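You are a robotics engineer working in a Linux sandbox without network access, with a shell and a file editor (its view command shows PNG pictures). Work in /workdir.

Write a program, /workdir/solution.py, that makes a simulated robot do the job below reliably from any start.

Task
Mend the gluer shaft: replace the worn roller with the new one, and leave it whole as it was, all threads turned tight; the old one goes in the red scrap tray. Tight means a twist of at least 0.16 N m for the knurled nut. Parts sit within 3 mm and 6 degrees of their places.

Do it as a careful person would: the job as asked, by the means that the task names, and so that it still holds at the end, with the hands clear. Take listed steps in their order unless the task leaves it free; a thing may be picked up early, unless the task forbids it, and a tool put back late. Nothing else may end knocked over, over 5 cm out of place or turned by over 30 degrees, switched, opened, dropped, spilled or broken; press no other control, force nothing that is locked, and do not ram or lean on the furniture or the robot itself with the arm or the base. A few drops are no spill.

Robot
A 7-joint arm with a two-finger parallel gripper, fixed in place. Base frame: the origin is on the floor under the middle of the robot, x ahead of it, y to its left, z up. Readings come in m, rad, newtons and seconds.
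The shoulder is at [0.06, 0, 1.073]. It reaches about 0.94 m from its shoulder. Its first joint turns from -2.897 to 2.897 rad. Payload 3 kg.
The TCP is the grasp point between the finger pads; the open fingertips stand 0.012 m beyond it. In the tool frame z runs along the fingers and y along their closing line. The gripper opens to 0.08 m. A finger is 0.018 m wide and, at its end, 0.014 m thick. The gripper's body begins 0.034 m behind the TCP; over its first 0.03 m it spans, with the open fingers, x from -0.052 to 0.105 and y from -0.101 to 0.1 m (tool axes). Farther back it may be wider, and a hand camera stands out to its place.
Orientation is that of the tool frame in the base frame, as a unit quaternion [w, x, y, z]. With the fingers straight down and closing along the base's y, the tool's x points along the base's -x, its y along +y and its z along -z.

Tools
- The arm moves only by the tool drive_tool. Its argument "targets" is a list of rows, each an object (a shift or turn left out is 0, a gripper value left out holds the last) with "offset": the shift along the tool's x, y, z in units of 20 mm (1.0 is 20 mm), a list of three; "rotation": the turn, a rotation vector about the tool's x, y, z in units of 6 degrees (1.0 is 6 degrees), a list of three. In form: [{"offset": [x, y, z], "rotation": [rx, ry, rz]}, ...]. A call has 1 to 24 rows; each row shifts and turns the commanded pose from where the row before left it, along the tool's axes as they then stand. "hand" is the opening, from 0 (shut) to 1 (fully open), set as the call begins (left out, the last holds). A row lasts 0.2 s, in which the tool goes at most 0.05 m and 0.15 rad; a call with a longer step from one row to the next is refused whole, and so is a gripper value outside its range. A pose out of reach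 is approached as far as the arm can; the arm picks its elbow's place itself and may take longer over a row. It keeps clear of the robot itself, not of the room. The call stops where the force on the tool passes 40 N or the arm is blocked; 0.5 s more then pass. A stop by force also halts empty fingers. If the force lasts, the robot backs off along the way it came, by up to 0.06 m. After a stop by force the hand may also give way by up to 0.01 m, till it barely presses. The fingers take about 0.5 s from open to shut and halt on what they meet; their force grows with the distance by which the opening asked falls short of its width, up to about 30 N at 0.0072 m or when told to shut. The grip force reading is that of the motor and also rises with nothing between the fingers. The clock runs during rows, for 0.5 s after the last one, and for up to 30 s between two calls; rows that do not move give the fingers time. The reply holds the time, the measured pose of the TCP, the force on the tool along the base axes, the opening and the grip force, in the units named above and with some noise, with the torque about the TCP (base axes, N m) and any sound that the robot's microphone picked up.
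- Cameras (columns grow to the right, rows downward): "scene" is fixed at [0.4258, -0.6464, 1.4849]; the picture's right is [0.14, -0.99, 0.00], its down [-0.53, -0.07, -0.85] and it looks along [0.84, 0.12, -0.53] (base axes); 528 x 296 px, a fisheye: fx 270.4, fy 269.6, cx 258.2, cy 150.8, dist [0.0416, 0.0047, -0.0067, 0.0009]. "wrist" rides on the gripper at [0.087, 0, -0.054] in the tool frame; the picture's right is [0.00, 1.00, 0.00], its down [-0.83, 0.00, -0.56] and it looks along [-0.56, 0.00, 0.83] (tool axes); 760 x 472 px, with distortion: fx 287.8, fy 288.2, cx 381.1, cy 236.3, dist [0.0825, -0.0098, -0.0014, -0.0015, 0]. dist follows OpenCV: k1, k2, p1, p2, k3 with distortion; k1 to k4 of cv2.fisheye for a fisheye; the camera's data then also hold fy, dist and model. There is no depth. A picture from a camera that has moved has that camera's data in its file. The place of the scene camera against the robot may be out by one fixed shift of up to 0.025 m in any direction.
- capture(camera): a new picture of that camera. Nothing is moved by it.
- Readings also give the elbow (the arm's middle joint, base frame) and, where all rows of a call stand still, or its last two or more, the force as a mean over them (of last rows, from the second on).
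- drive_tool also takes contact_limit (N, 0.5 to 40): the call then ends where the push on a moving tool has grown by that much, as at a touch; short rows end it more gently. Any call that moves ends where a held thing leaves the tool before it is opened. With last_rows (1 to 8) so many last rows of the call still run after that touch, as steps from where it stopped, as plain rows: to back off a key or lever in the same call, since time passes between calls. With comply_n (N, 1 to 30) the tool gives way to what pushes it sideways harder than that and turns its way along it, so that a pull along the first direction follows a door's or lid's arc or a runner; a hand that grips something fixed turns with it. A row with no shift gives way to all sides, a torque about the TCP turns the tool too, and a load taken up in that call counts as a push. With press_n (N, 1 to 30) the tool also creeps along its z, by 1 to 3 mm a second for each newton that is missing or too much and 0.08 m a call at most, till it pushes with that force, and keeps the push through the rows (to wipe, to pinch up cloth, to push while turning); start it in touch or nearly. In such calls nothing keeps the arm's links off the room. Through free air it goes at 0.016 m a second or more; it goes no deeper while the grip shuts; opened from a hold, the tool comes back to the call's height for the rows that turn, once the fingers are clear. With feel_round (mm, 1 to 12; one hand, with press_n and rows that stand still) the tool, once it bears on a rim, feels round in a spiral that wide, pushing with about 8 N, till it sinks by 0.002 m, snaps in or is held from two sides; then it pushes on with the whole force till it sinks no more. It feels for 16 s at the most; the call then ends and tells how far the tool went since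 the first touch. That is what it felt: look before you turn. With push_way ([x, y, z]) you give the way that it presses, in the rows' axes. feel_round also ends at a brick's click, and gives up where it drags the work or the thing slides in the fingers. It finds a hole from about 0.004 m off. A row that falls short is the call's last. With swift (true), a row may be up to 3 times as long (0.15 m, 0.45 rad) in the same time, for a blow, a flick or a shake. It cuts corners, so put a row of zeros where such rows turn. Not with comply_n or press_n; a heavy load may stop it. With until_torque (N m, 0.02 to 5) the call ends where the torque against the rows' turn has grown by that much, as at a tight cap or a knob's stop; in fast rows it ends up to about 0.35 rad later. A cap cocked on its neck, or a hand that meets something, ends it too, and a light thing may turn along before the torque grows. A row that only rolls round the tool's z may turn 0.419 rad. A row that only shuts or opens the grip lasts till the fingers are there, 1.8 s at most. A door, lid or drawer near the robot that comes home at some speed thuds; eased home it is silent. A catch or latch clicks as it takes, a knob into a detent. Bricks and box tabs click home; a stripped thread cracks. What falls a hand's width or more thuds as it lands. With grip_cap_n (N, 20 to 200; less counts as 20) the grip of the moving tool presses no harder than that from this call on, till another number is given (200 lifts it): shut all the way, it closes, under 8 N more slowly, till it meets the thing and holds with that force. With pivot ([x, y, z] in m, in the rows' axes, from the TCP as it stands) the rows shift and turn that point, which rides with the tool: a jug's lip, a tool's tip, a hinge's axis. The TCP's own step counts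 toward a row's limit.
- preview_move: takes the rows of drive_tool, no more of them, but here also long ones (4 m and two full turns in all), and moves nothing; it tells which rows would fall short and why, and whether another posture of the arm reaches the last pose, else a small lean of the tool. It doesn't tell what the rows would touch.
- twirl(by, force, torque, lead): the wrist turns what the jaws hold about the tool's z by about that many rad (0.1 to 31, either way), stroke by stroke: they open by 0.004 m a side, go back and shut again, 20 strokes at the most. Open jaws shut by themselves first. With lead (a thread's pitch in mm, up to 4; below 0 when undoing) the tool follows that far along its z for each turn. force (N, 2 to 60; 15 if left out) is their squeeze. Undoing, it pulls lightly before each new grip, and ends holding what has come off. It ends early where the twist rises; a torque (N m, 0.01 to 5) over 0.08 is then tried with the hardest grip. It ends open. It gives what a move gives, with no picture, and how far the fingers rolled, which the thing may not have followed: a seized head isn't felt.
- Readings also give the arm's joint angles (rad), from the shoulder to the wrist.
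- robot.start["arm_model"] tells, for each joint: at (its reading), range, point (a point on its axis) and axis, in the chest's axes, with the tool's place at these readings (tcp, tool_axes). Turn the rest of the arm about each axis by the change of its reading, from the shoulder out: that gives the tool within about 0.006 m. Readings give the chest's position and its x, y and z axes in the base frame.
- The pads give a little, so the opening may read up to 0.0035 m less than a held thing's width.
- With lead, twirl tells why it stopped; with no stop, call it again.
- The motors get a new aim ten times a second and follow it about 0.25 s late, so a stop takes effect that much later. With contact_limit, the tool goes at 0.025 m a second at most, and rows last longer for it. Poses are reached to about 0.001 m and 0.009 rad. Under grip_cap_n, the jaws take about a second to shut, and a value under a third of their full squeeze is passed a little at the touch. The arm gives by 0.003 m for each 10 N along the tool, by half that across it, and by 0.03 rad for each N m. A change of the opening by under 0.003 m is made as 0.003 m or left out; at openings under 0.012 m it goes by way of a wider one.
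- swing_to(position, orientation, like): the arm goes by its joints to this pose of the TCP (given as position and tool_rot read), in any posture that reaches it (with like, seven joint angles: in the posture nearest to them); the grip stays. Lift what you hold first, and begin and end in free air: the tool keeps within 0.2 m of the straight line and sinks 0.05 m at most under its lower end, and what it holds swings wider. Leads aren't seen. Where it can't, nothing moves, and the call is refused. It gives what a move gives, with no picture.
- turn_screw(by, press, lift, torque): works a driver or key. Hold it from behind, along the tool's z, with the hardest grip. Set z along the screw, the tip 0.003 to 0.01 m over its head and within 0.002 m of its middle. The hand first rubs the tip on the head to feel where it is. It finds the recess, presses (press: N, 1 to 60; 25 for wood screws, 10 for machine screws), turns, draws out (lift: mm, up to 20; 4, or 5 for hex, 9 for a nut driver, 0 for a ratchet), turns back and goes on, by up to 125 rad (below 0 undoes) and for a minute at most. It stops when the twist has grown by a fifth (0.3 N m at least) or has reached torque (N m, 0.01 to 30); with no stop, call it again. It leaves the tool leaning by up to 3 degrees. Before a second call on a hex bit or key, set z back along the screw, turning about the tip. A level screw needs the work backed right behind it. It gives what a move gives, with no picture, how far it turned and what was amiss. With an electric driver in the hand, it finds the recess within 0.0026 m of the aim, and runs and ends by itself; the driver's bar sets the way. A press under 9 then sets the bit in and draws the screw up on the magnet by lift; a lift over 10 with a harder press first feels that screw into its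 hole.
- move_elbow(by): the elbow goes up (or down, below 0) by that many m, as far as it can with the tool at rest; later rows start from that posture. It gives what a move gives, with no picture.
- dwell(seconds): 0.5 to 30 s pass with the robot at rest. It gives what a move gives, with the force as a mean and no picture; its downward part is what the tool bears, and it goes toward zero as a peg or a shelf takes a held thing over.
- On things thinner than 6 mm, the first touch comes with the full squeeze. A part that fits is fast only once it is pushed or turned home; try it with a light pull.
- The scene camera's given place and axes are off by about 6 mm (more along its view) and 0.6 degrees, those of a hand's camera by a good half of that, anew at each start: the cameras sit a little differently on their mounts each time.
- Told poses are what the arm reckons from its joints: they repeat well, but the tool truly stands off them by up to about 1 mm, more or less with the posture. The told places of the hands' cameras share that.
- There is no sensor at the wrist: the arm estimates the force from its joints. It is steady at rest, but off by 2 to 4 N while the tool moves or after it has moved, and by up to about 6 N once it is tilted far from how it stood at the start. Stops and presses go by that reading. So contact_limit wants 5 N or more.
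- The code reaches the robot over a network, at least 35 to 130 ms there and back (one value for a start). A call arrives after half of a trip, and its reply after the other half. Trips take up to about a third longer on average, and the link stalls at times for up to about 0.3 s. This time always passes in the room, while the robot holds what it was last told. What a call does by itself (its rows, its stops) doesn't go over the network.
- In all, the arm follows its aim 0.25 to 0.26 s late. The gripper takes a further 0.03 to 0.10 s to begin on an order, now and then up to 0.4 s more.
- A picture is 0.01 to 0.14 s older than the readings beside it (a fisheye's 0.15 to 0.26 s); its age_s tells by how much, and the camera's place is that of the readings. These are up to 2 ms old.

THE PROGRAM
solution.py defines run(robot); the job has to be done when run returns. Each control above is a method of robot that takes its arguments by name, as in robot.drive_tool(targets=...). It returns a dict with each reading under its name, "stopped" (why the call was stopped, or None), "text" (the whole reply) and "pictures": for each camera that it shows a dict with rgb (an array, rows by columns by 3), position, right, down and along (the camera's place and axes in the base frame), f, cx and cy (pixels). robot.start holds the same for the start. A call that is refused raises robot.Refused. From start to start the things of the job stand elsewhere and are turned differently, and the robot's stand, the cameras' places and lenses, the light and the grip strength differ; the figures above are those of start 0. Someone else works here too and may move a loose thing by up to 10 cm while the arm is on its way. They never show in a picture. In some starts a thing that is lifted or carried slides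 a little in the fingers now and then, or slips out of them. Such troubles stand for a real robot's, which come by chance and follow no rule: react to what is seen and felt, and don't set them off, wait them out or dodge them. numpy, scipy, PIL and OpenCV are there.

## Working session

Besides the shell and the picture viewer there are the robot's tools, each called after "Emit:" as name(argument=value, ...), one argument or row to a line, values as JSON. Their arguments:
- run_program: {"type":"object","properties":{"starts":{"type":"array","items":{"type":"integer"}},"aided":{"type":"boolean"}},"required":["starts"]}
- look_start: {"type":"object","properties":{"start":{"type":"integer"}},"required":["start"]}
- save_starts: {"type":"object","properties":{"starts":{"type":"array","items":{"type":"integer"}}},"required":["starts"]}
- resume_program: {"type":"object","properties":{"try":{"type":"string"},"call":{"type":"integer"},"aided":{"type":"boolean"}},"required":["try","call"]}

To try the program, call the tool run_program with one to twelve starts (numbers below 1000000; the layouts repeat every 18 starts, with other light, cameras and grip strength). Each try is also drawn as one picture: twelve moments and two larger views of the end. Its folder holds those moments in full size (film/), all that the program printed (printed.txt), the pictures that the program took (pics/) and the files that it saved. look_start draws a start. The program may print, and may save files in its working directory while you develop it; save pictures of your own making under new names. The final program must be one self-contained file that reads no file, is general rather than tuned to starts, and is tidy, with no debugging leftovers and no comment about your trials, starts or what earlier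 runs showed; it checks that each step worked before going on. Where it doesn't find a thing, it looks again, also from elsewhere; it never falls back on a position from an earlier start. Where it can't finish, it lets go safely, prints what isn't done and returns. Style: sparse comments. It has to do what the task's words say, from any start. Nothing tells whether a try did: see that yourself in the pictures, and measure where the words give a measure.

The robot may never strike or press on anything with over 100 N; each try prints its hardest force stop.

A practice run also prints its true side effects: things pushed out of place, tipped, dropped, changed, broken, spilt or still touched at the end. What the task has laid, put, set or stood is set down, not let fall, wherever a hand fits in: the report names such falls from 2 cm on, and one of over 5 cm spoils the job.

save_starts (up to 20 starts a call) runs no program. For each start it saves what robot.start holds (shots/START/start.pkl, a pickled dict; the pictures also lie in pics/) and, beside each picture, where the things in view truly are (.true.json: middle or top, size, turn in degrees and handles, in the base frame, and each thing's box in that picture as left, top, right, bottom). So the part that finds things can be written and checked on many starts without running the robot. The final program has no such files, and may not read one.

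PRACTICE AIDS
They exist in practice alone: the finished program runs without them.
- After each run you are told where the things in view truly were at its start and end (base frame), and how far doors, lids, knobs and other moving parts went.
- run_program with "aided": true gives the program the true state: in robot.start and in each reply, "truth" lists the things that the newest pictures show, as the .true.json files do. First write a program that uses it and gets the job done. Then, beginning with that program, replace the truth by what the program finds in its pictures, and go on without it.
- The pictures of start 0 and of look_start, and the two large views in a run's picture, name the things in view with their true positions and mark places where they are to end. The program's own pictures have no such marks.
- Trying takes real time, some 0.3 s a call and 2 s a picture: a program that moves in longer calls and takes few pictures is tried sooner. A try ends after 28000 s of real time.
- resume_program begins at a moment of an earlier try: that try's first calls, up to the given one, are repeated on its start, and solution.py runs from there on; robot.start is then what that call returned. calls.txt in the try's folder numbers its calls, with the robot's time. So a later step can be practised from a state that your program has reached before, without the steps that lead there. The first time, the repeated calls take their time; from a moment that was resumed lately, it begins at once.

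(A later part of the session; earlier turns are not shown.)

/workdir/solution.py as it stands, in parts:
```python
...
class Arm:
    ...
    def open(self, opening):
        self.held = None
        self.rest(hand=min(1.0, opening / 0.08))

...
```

Emit:
run_program(
  starts=[2021,2022,2023,2024,2025,2026,2027,2028,2029],
)

```text
start 2021: the program ran to its end; ended at 448 s after 289 calls; force stops 0; side effects: none; picture: runs/057_start2021/film.png
truly, at the start (base frame, m): shaft collar middle [0.15, 0.725, 0.776], turned 0.0 degrees; belt roller middle [0.15, 0.725, 0.793], turned 0.0 degrees; short spacer sleeve middle [0.15, 0.725, 0.811], turned 0.0 degrees; new roller middle [0.303, 0.766, 0.751], turned 139.0 degrees; long spacer sleeve middle [0.15, 0.725, 0.853], turned 0.0 degrees; knurled nut middle [0.15, 0.725, 0.874], turned 0.0 degrees; worn roller middle [0.15, 0.725, 0.829], turned 0.0 degrees; red scrap tray top [0.247, 0.629, 0.744], turned 69.0 degrees
truly, at the end (base frame, m): shaft collar middle [0.15, 0.725, 0.776], turned 0.0 degrees; belt roller middle [0.15, 0.725, 0.793], turned 0.0 degrees; short spacer sleeve middle [0.15, 0.725, 0.811], turned 0.0 degrees; new roller middle [0.15, 0.725, 0.829], turned 0.0 degrees; long spacer sleeve middle [0.15, 0.725, 0.853], turned 1.0 degrees; knurled nut middle [0.15, 0.725, 0.874], turned 125.0 degrees; worn roller middle [0.246, 0.63, 0.755], turned 145.0 degrees; red scrap tray top [0.247, 0.629, 0.744], turned 69.0 degrees; scrap tray middle [0.247, 0.629, 0.752], turned 69.0 degrees
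The new roller is on the shaft, the nut is tight and the worn roller is in the scrap tray.

start 2022: the program ran to its end; ended at 424 s after 279 calls; force stops 0; side effects: none; picture: runs/057_start2022/film.png
truly, at the start (base frame, m): shaft collar middle [0.477, 0.548, 0.776], turned -45.0 degrees; belt roller middle [0.477, 0.548, 0.793], turned -45.0 degrees; new roller middle [0.584, 0.374, 0.751], turned -58.0 degrees; long spacer sleeve middle [0.477, 0.548, 0.853], turned -45.0 degrees; knurled nut middle [0.477, 0.548, 0.874], turned -45.0 degrees; worn roller middle [0.477, 0.548, 0.829], turned -45.0 degrees; red scrap tray top [0.665, 0.481, 0.744], turned -45.0 degrees
truly, at the end (base frame, m): belt roller middle [0.477, 0.548, 0.793], turned -45.0 degrees; new roller middle [0.477, 0.548, 0.829], turned -45.0 degrees; long spacer sleeve middle [0.478, 0.548, 0.853], turned -46.0 degrees; knurled nut middle [0.477, 0.548, 0.874], turned 81.0 degrees; worn roller middle [0.664, 0.483, 0.755], turned -28.0 degrees; red scrap tray top [0.664, 0.483, 0.744], turned -45.0 degrees; scrap tray middle [0.664, 0.483, 0.752], turned -45.0 degrees; leaflet middle [0.764, 0.777, 0.873], turned -38.0 degrees
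The new roller is on the shaft, the nut is tight and the worn roller is in the scrap tray.

start 2023: the program ran to its end; ended at 457 s after 307 calls; force stops 0; side effects: none; picture: runs/057_start2023/film.png
truly, at the start (base frame, m): shaft collar middle [0.583, 0.583, 0.776], turned -45.0 degrees; belt roller middle [0.583, 0.583, 0.793], turned -45.0 degrees; short spacer sleeve middle [0.583, 0.583, 0.811], turned -45.0 degrees; new roller middle [0.555, 0.485, 0.751], turned -30.0 degrees; worn roller middle [0.583, 0.583, 0.829], turned -45.0 degrees; red scrap tray top [0.677, 0.41, 0.744], turned -6.0 degrees
truly, at the end (base frame, m): shaft collar middle [0.583, 0.583, 0.776], turned -45.0 degrees; belt roller middle [0.583, 0.583, 0.793], turned -45.0 degrees; short spacer sleeve middle [0.583, 0.583, 0.811], turned -45.0 degrees; new roller middle [0.583, 0.584, 0.829], turned -45.0 degrees; long spacer sleeve middle [0.584, 0.584, 0.853], turned -45.0 degrees; knurled nut middle [0.583, 0.583, 0.874], turned 89.0 degrees; worn roller middle [0.68, 0.411, 0.755], turned -40.0 degrees; red scrap tray top [0.678, 0.41, 0.744], turned -6.0 degrees; scrap tray middle [0.678, 0.41, 0.752], turned -6.0 degrees
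The new roller is on the shaft, the nut is tight and the worn roller is in the scrap tray.

start 2024: the program ran to its end; ended at 416 s after 276 calls; force stops 0; side effects: none; picture: runs/057_start2024/film.png
truly, at the start (base frame, m): shaft collar middle [0.477, 0.548, 0.776], turned -45.0 degrees; belt roller middle [0.477, 0.548, 0.793], turned -45.0 degrees; short spacer sleeve middle [0.477, 0.548, 0.811], turned -45.0 degrees; new roller middle [0.457, 0.417, 0.751], turned -82.0 degrees; long spacer sleeve middle [0.477, 0.548, 0.853], turned -45.0 degrees; knurled nut middle [0.477, 0.548, 0.874], turned -45.0 degrees; worn roller middle [0.477, 0.548, 0.829], turned -45.0 degrees; red scrap tray top [0.665, 0.481, 0.744], turned -45.0 degrees
truly, at the end (base frame, m): belt roller middle [0.478, 0.548, 0.793], turned -45.0 degrees; new roller middle [0.478, 0.548, 0.829], turned -105.0 degrees; long spacer sleeve middle [0.478, 0.548, 0.853], turned -46.0 degrees; knurled nut middle [0.477, 0.548, 0.874], turned 86.0 degrees; worn roller middle [0.666, 0.479, 0.755], turned -28.0 degrees; red scrap tray top [0.665, 0.481, 0.744], turned -45.0 degrees; scrap tray middle [0.665, 0.481, 0.752], turned -45.0 degrees; leaflet middle [0.674, 0.727, 0.873], turned -45.0 degrees
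The new roller is on the shaft, the nut is tight and the worn roller is in the scrap tray.

start 2025: the program ran to its end; ended at 444 s after 296 calls; force stops 0; side effects: none; picture: runs/057_start2025/film.png
truly, at the start (base frame, m): shaft collar middle [0.625, 0.25, 0.776], turned -90.0 degrees; belt roller middle [0.625, 0.25, 0.793], turned -90.0 degrees; short spacer sleeve middle [0.625, 0.25, 0.811], turned -90.0 degrees; new roller middle [0.6, -0.032, 0.751], turned -168.0 degrees; long spacer sleeve middle [0.625, 0.25, 0.853], turned -90.0 degrees; knurled nut middle [0.625, 0.25, 0.874], turned -90.0 degrees; worn roller middle [0.625, 0.25, 0.829], turned -90.0 degrees; red scrap tray top [0.516, 0.163, 0.744], turned -165.0 degrees
truly, at the end (base frame, m): shaft collar middle [0.625, 0.25, 0.776], turned -90.0 degrees; belt roller middle [0.625, 0.25, 0.793], turned -90.0 degrees; short spacer sleeve middle [0.625, 0.25, 0.811], turned -90.0 degrees; new roller middle [0.625, 0.25, 0.829], turned -150.0 degrees; long spacer sleeve middle [0.626, 0.25, 0.853], turned -90.0 degrees; knurled nut middle [0.625, 0.25, 0.874], turned -31.0 degrees; worn roller middle [0.516, 0.164, 0.755], turned -125.0 degrees; red scrap tray top [0.516, 0.163, 0.744], turned -165.0 degrees; scrap tray middle [0.516, 0.163, 0.752], turned -165.0 degrees
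The new roller is on the shaft, the nut is tight and the worn roller is in the scrap tray.

start 2026: the program ran to its end; ended at 457 s after 311 calls; force stops 0; side effects: none; picture: runs/057_start2026/film.png
truly, at the start (base frame, m): belt roller middle [0.406, 0.548, 0.793], turned -45.0 degrees; new roller middle [0.575, 0.588, 0.751], turned 100.0 degrees; long spacer sleeve middle [0.406, 0.548, 0.853], turned -45.0 degrees; knurled nut middle [0.406, 0.548, 0.874], turned -45.0 degrees; worn roller middle [0.406, 0.548, 0.829], turned -45.0 degrees; red scrap tray top [0.544, 0.349, 0.744], turned -41.0 degrees
truly, at the end (base frame, m): shaft collar middle [0.406, 0.548, 0.776], turned -45.0 degrees; belt roller middle [0.406, 0.548, 0.793], turned -45.0 degrees; short spacer sleeve middle [0.406, 0.548, 0.811], turned -45.0 degrees; new roller middle [0.406, 0.548, 0.829], turned -46.0 degrees; long spacer sleeve middle [0.407, 0.549, 0.853], turned -46.0 degrees; knurled nut middle [0.406, 0.548, 0.874], turned 72.0 degrees; worn roller middle [0.544, 0.35, 0.755], turned -25.0 degrees; red scrap tray top [0.544, 0.349, 0.744], turned -41.0 degrees; scrap tray middle [0.544, 0.349, 0.752], turned -41.0 degrees
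The new roller is on the shaft, the nut is tight and the worn roller is in the scrap tray.

start 2027: the program ran to its end; ended at 451 s after 289 calls; force stops 0; side effects: none; picture: runs/057_start2027/film.png
truly, at the start (base frame, m): shaft collar middle [0.477, 0.477, 0.776], turned -45.0 degrees; belt roller middle [0.477, 0.477, 0.793], turned -45.0 degrees; short spacer sleeve middle [0.477, 0.477, 0.811], turned -45.0 degrees; new roller middle [0.343, 0.436, 0.751], turned -72.0 degrees; long spacer sleeve middle [0.477, 0.477, 0.853], turned -45.0 degrees; knurled nut middle [0.477, 0.477, 0.874], turned -45.0 degrees; worn roller middle [0.477, 0.477, 0.829], turned -45.0 degrees; red scrap tray top [0.626, 0.369, 0.744], turned -155.0 degrees
truly, at the end (base frame, m): belt roller middle [0.477, 0.477, 0.793], turned -45.0 degrees; new roller middle [0.477, 0.477, 0.829], turned -105.0 degrees; long spacer sleeve middle [0.478, 0.478, 0.853], turned -46.0 degrees; knurled nut middle [0.477, 0.477, 0.874], turned 67.0 degrees; worn roller middle [0.627, 0.37, 0.755], turned -9.0 degrees; red scrap tray top [0.626, 0.369, 0.744], turned -155.0 degrees; scrap tray middle [0.626, 0.369, 0.752], turned -155.0 degrees; leaflet middle [0.752, 0.646, 0.873], turned -38.0 degrees
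The new roller is on the shaft, the nut is tight and the worn roller is in the scrap tray.

start 2028: the program ran to its end; ended at 421 s after 281 calls; force stops 0; side effects: none; picture: runs/057_start2028/film.png
truly, at the start (base frame, m): shaft collar middle [0.689, 0.336, 0.776], turned -45.0 degrees; belt roller middle [0.689, 0.336, 0.793], turned -45.0 degrees; short spacer sleeve middle [0.689, 0.336, 0.811], turned -45.0 degrees; new roller middle [0.799, 0.161, 0.751], turned 114.0 degrees; long spacer sleeve middle [0.689, 0.336, 0.853], turned -45.0 degrees; knurled nut middle [0.689, 0.336, 0.874], turned -45.0 degrees; worn roller middle [0.689, 0.336, 0.829], turned -45.0 degrees; red scrap tray top [0.877, 0.269, 0.744], turned -45.0 degrees
truly, at the end (base frame, m): belt roller middle [0.689, 0.336, 0.793], turned -45.0 degrees; new roller middle [0.689, 0.336, 0.829], turned 135.0 degrees; long spacer sleeve middle [0.69, 0.336, 0.853], turned -46.0 degrees; knurled nut middle [0.689, 0.336, 0.874], turned 71.0 degrees; worn roller middle [0.877, 0.27, 0.755], turned -3.0 degrees; red scrap tray top [0.877, 0.269, 0.744], turned -45.0 degrees; scrap tray middle [0.877, 0.269, 0.752], turned -45.0 degrees; leaflet middle [0.952, 0.527, 0.873], turned -56.0 degrees
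The new roller is on the shaft, the nut is tight and the worn roller is in the scrap tray.

start 2029: the program ran to its end; ended at 418 s after 273 calls; force stops 0; side effects: none; picture: runs/057_start2029/film.png
truly, at the start (base frame, m): shaft collar middle [0.725, 0.0, 0.776], turned -90.0 degrees; belt roller middle [0.725, 0.0, 0.793], turned -90.0 degrees; new roller middle [0.614, -0.088, 0.751], turned -39.0 degrees; long spacer sleeve middle [0.725, 0.0, 0.853], turned -90.0 degrees; knurled nut middle [0.725, 0.0, 0.874], turned -90.0 degrees; worn roller middle [0.725, 0.0, 0.829], turned -90.0 degrees; red scrap tray top [0.81, -0.18, 0.744], turned -90.0 degrees
truly, at the end (base frame, m): belt roller middle [0.725, 0.0, 0.793], turned -90.0 degrees; new roller middle [0.725, 0.0, 0.829], turned -30.0 degrees; long spacer sleeve middle [0.726, 0.0, 0.853], turned -90.0 degrees; knurled nut middle [0.725, 0.0, 0.874], turned 43.0 degrees; worn roller middle [0.811, -0.181, 0.755], turned -62.0 degrees; red scrap tray top [0.81, -0.18, 0.744], turned -90.0 degrees; scrap tray middle [0.81, -0.18, 0.752], turned -90.0 degrees; leaflet middle [1.078, -0.12, 0.873], turned -96.0 degrees
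The new roller is on the shaft, the nut is tight and the worn roller is in the scrap tray.
```

```bash
cd /workdir; md5sum solution.py runs/056_start2012/solution.py runs/057_start2029/solution.py; for d in runs/056_* runs/057_*; do echo "$d: $(wc -l < $d/printed.txt) line(s): $(tr '\n' '|' < $d/printed.txt | cut -c1-200)"; done; ls runs/057_start2029 runs/057_start2029/film; python - <<'P'
import glob
from PIL import Image, ImageDraw
ds=sorted(glob.glob('runs/056_*')+glob.glob('runs/057_*'))
for k,group in enumerate((ds[:9],ds[9:])):
    sheet=Image.new('RGB',(3*600,3*373))
    for i,d in enumerate(group):
        f=sorted(glob.glob(d+'/pics/*wrist*.png'))[-1]
        im=Image.open(f).convert('RGB').resize((600,373))
        ImageDraw.Draw(im).text((5,5),d[-4:],fill=(255,255,0))
        sheet.paste(im,(i%3*600,i//3*373))
    sheet.save(f'/tmp/end{k}.png')
P
```

```text
348b586c38e434974e434b331a9d2d77  solution.py
348b586c38e434974e434b331a9d2d77  runs/056_start2012/solution.py
348b586c38e434974e434b331a9d2d77  runs/057_start2029/solution.py
runs/056_start2012: 1 line(s): The new roller is on the shaft, the nut is tight and the worn roller is in the scrap tray.|
runs/056_start2013: 1 line(s): The new roller is on the shaft, the nut is tight and the worn roller is in the scrap tray.|
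runs/056_start2014: 1 line(s): The new roller is on the shaft, the nut is tight and the worn roller is in the scrap tray.|
runs/056_start2015: 1 line(s): The new roller is on the shaft, the nut is tight and the worn roller is in the scrap tray.|
runs/056_start2016: 1 line(s): The new roller is on the shaft, the nut is tight and the worn roller is in the scrap tray.|
runs/056_start2017: 1 line(s): The new roller is on the shaft, the nut is tight and the worn roller is in the scrap tray.|
runs/056_start2018: 1 line(s): The new roller is on the shaft, the nut is tight and the worn roller is in the scrap tray.|
runs/056_start2019: 1 line(s): The new roller is on the shaft, the nut is tight and the worn roller is in the scrap tray.|
runs/056_start2020: 1 line(s): The new roller is on the shaft, the nut is tight and the worn roller is in the scrap tray.|
runs/057_start2021: 1 line(s): The new roller is on the shaft, the nut is tight and the worn roller is in the scrap tray.|
runs/057_start2022: 1 line(s): The new roller is on the shaft, the nut is tight and the worn roller is in the scrap tray.|
runs/057_start2023: 1 line(s): The new roller is on the shaft, the nut is tight and the worn roller is in the scrap tray.|
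runs/057_start2024: 1 line(s): The new roller is on the shaft, the nut is tight and the worn roller is in the scrap tray.|
runs/057_start2025: 1 line(s): The new roller is on the shaft, the nut is tight and the worn roller is in the scrap tray.|
runs/057_start2026: 1 line(s): The new roller is on the shaft, the nut is tight and the worn roller is in the scrap tray.|
runs/057_start2027: 1 line(s): The new roller is on the shaft, the nut is tight and the worn roller is in the scrap tray.|
runs/057_start2028: 1 line(s): The new roller is on the shaft, the nut is tight and the worn roller is in the scrap tray.|
runs/057_start2029: 1 line(s): The new roller is on the shaft, the nut is tight and the worn roller is in the scrap tray.|
runs/057_start2029:
calls.txt
film
film.png
pics
printed.txt
solution.py

runs/057_start2029/film:
00_0s.png
01_22s.png
02_39s.png
03_65s.png
04_91s.png
05_116s.png
06_144s.png
07_184s.png
08_234s.png
09_298s.png
10_351s.png
11_418s.png
```

View /tmp/end0.png

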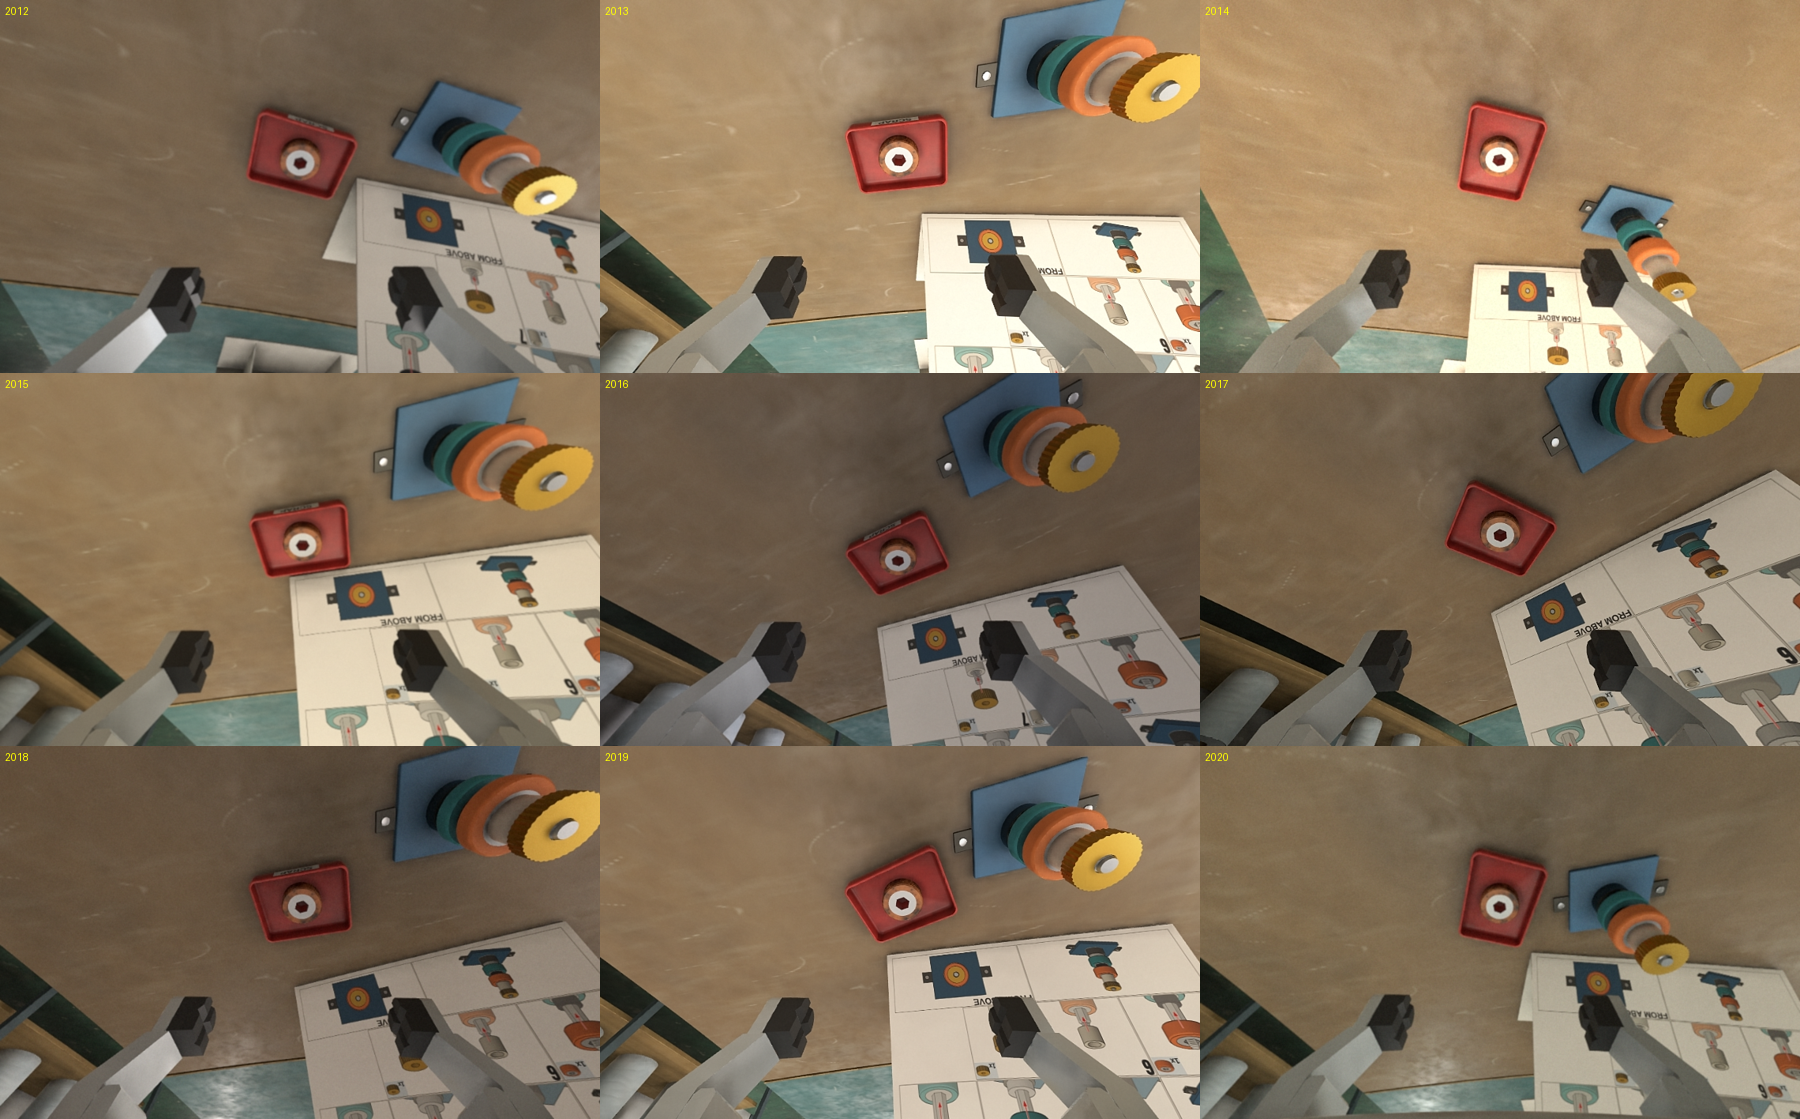

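View /tmp/end1.png

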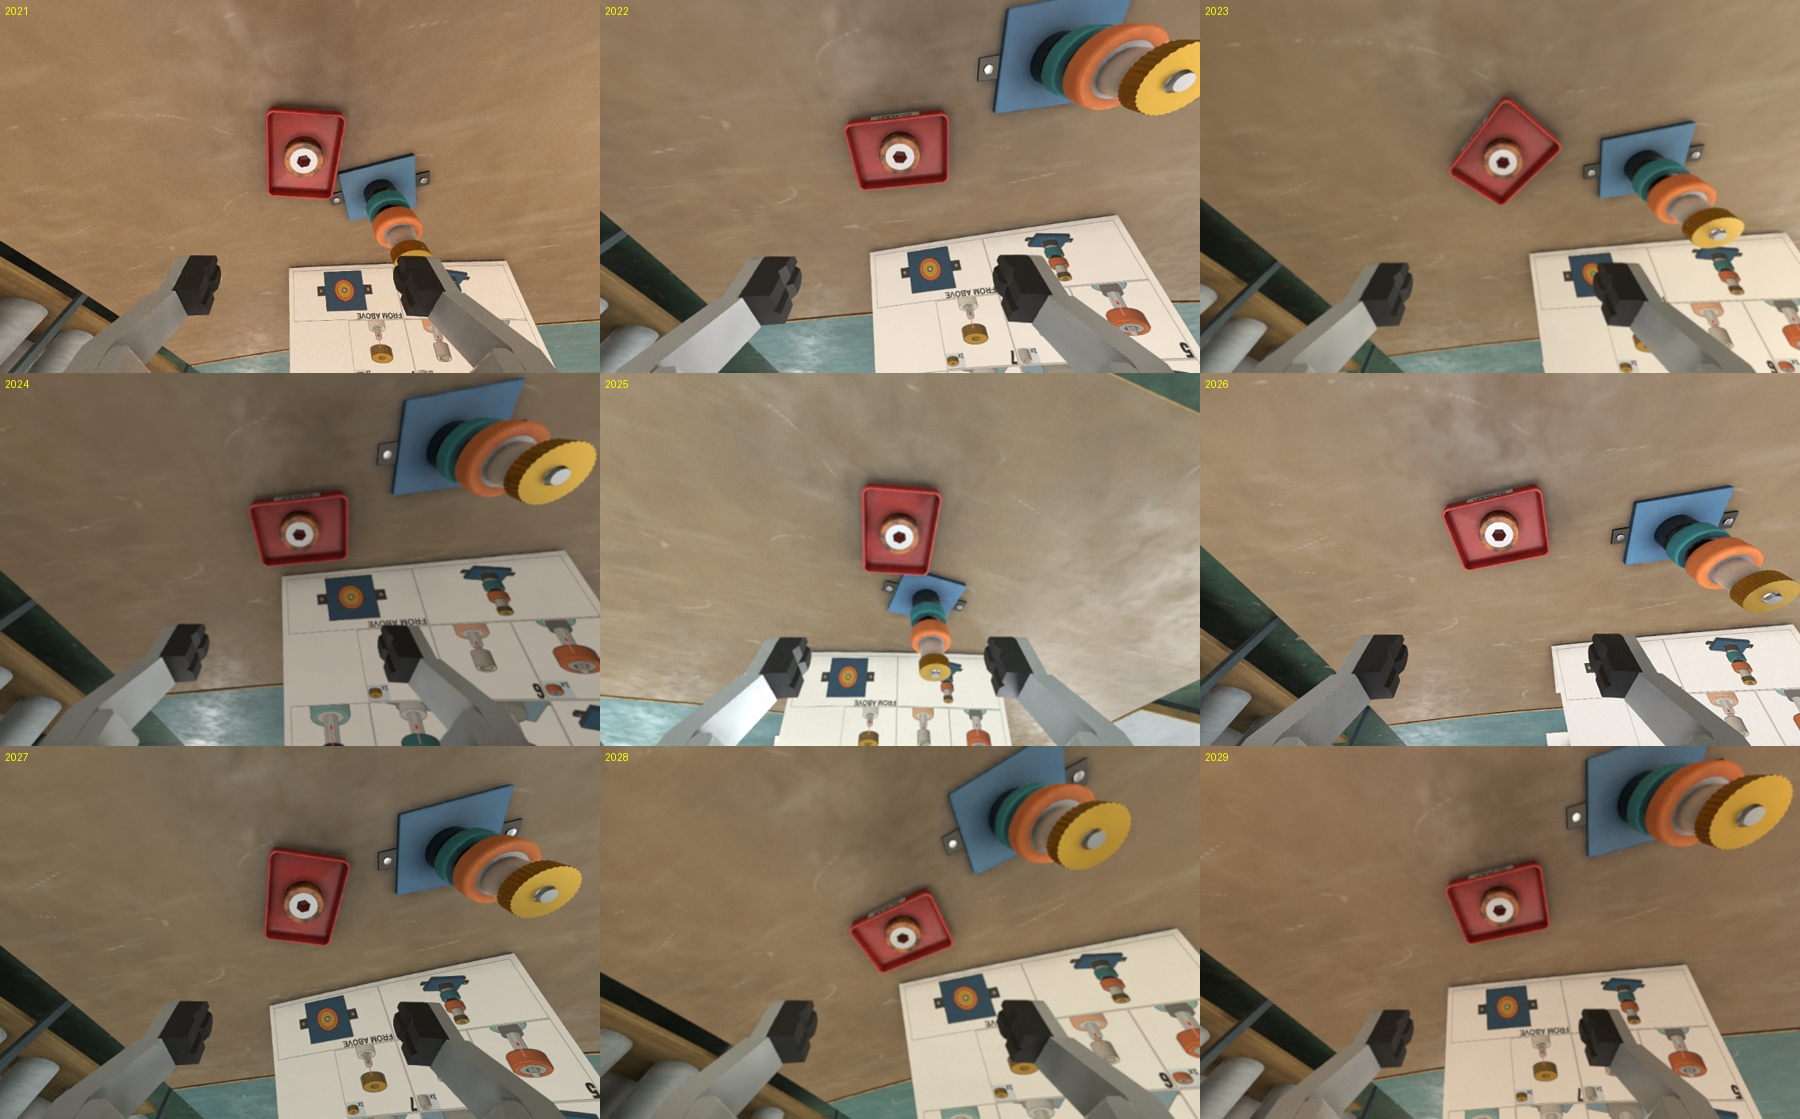

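```bash
cd /workdir; for d in runs/*_start200? runs/*_start201[01] runs/055_*; do echo "$d: $(tr '\n' '|' < $d/printed.txt | sed 's/The new roller is on the shaft.*tray\./DONE/' | cut -c1-420)"; done; echo; cat runs/*_start165/printed.txt | cut -c1-220
```

```text
runs/044_start2000: DONE|
runs/044_start2001: DONE|
runs/044_start2002: DONE|
runs/044_start2003: Trying again: the knurled nut slipped out of the fingers.|DONE|
runs/044_start2004: Trying again: the knurled nut slipped out of the fingers.|Trying again: the knurled nut slipped out of the fingers.|DONE|
runs/044_start2005: Trying again: the new roller slipped out of the fingers.|Trying again: the nut does not run down its thread.|DONE|
runs/044_start2006: DONE|
runs/044_start2007: Trying again: the knurled nut slipped out of the fingers.|Trying again: there is no room for the knurled nut.|Trying again: there is no room for the knurled nut.|Trying again: there is no room for the knurled nut.|Trying again: there is no room for the knurled nut.|Trying again: there is no room for the knurled nut.|Trying again: there is no room for the knurled nut.|Trying again: there is no room for the knurled nut
runs/044_start2008: DONE|
runs/044_start2009: DONE|
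runs/045_start2005: Trying again: the knurled nut slipped out of the fingers.|DONE|
runs/045_start2007: Trying again: the nut does not run down its thread.|DONE|
runs/046_start2007: Trying again: the knurled nut slipped out of the fingers.|DONE|
runs/044_start2010: DONE|
runs/044_start2011: DONE|
runs/055_start180: DONE|
runs/055_start183: DONE|
runs/055_start184: DONE|
runs/055_start185: DONE|
runs/055_start186: DONE|
runs/055_start187: DONE|

Trying again: the knurled nut slipped out of the fingers.
Stopped: the knurled nut is nowhere to be seen. Not done: take off the nut, take off the sleeve, scrap the worn roller, fit the new roller, put back the sleeve, put back the nut, tighten the nut, see that the worn roller
```

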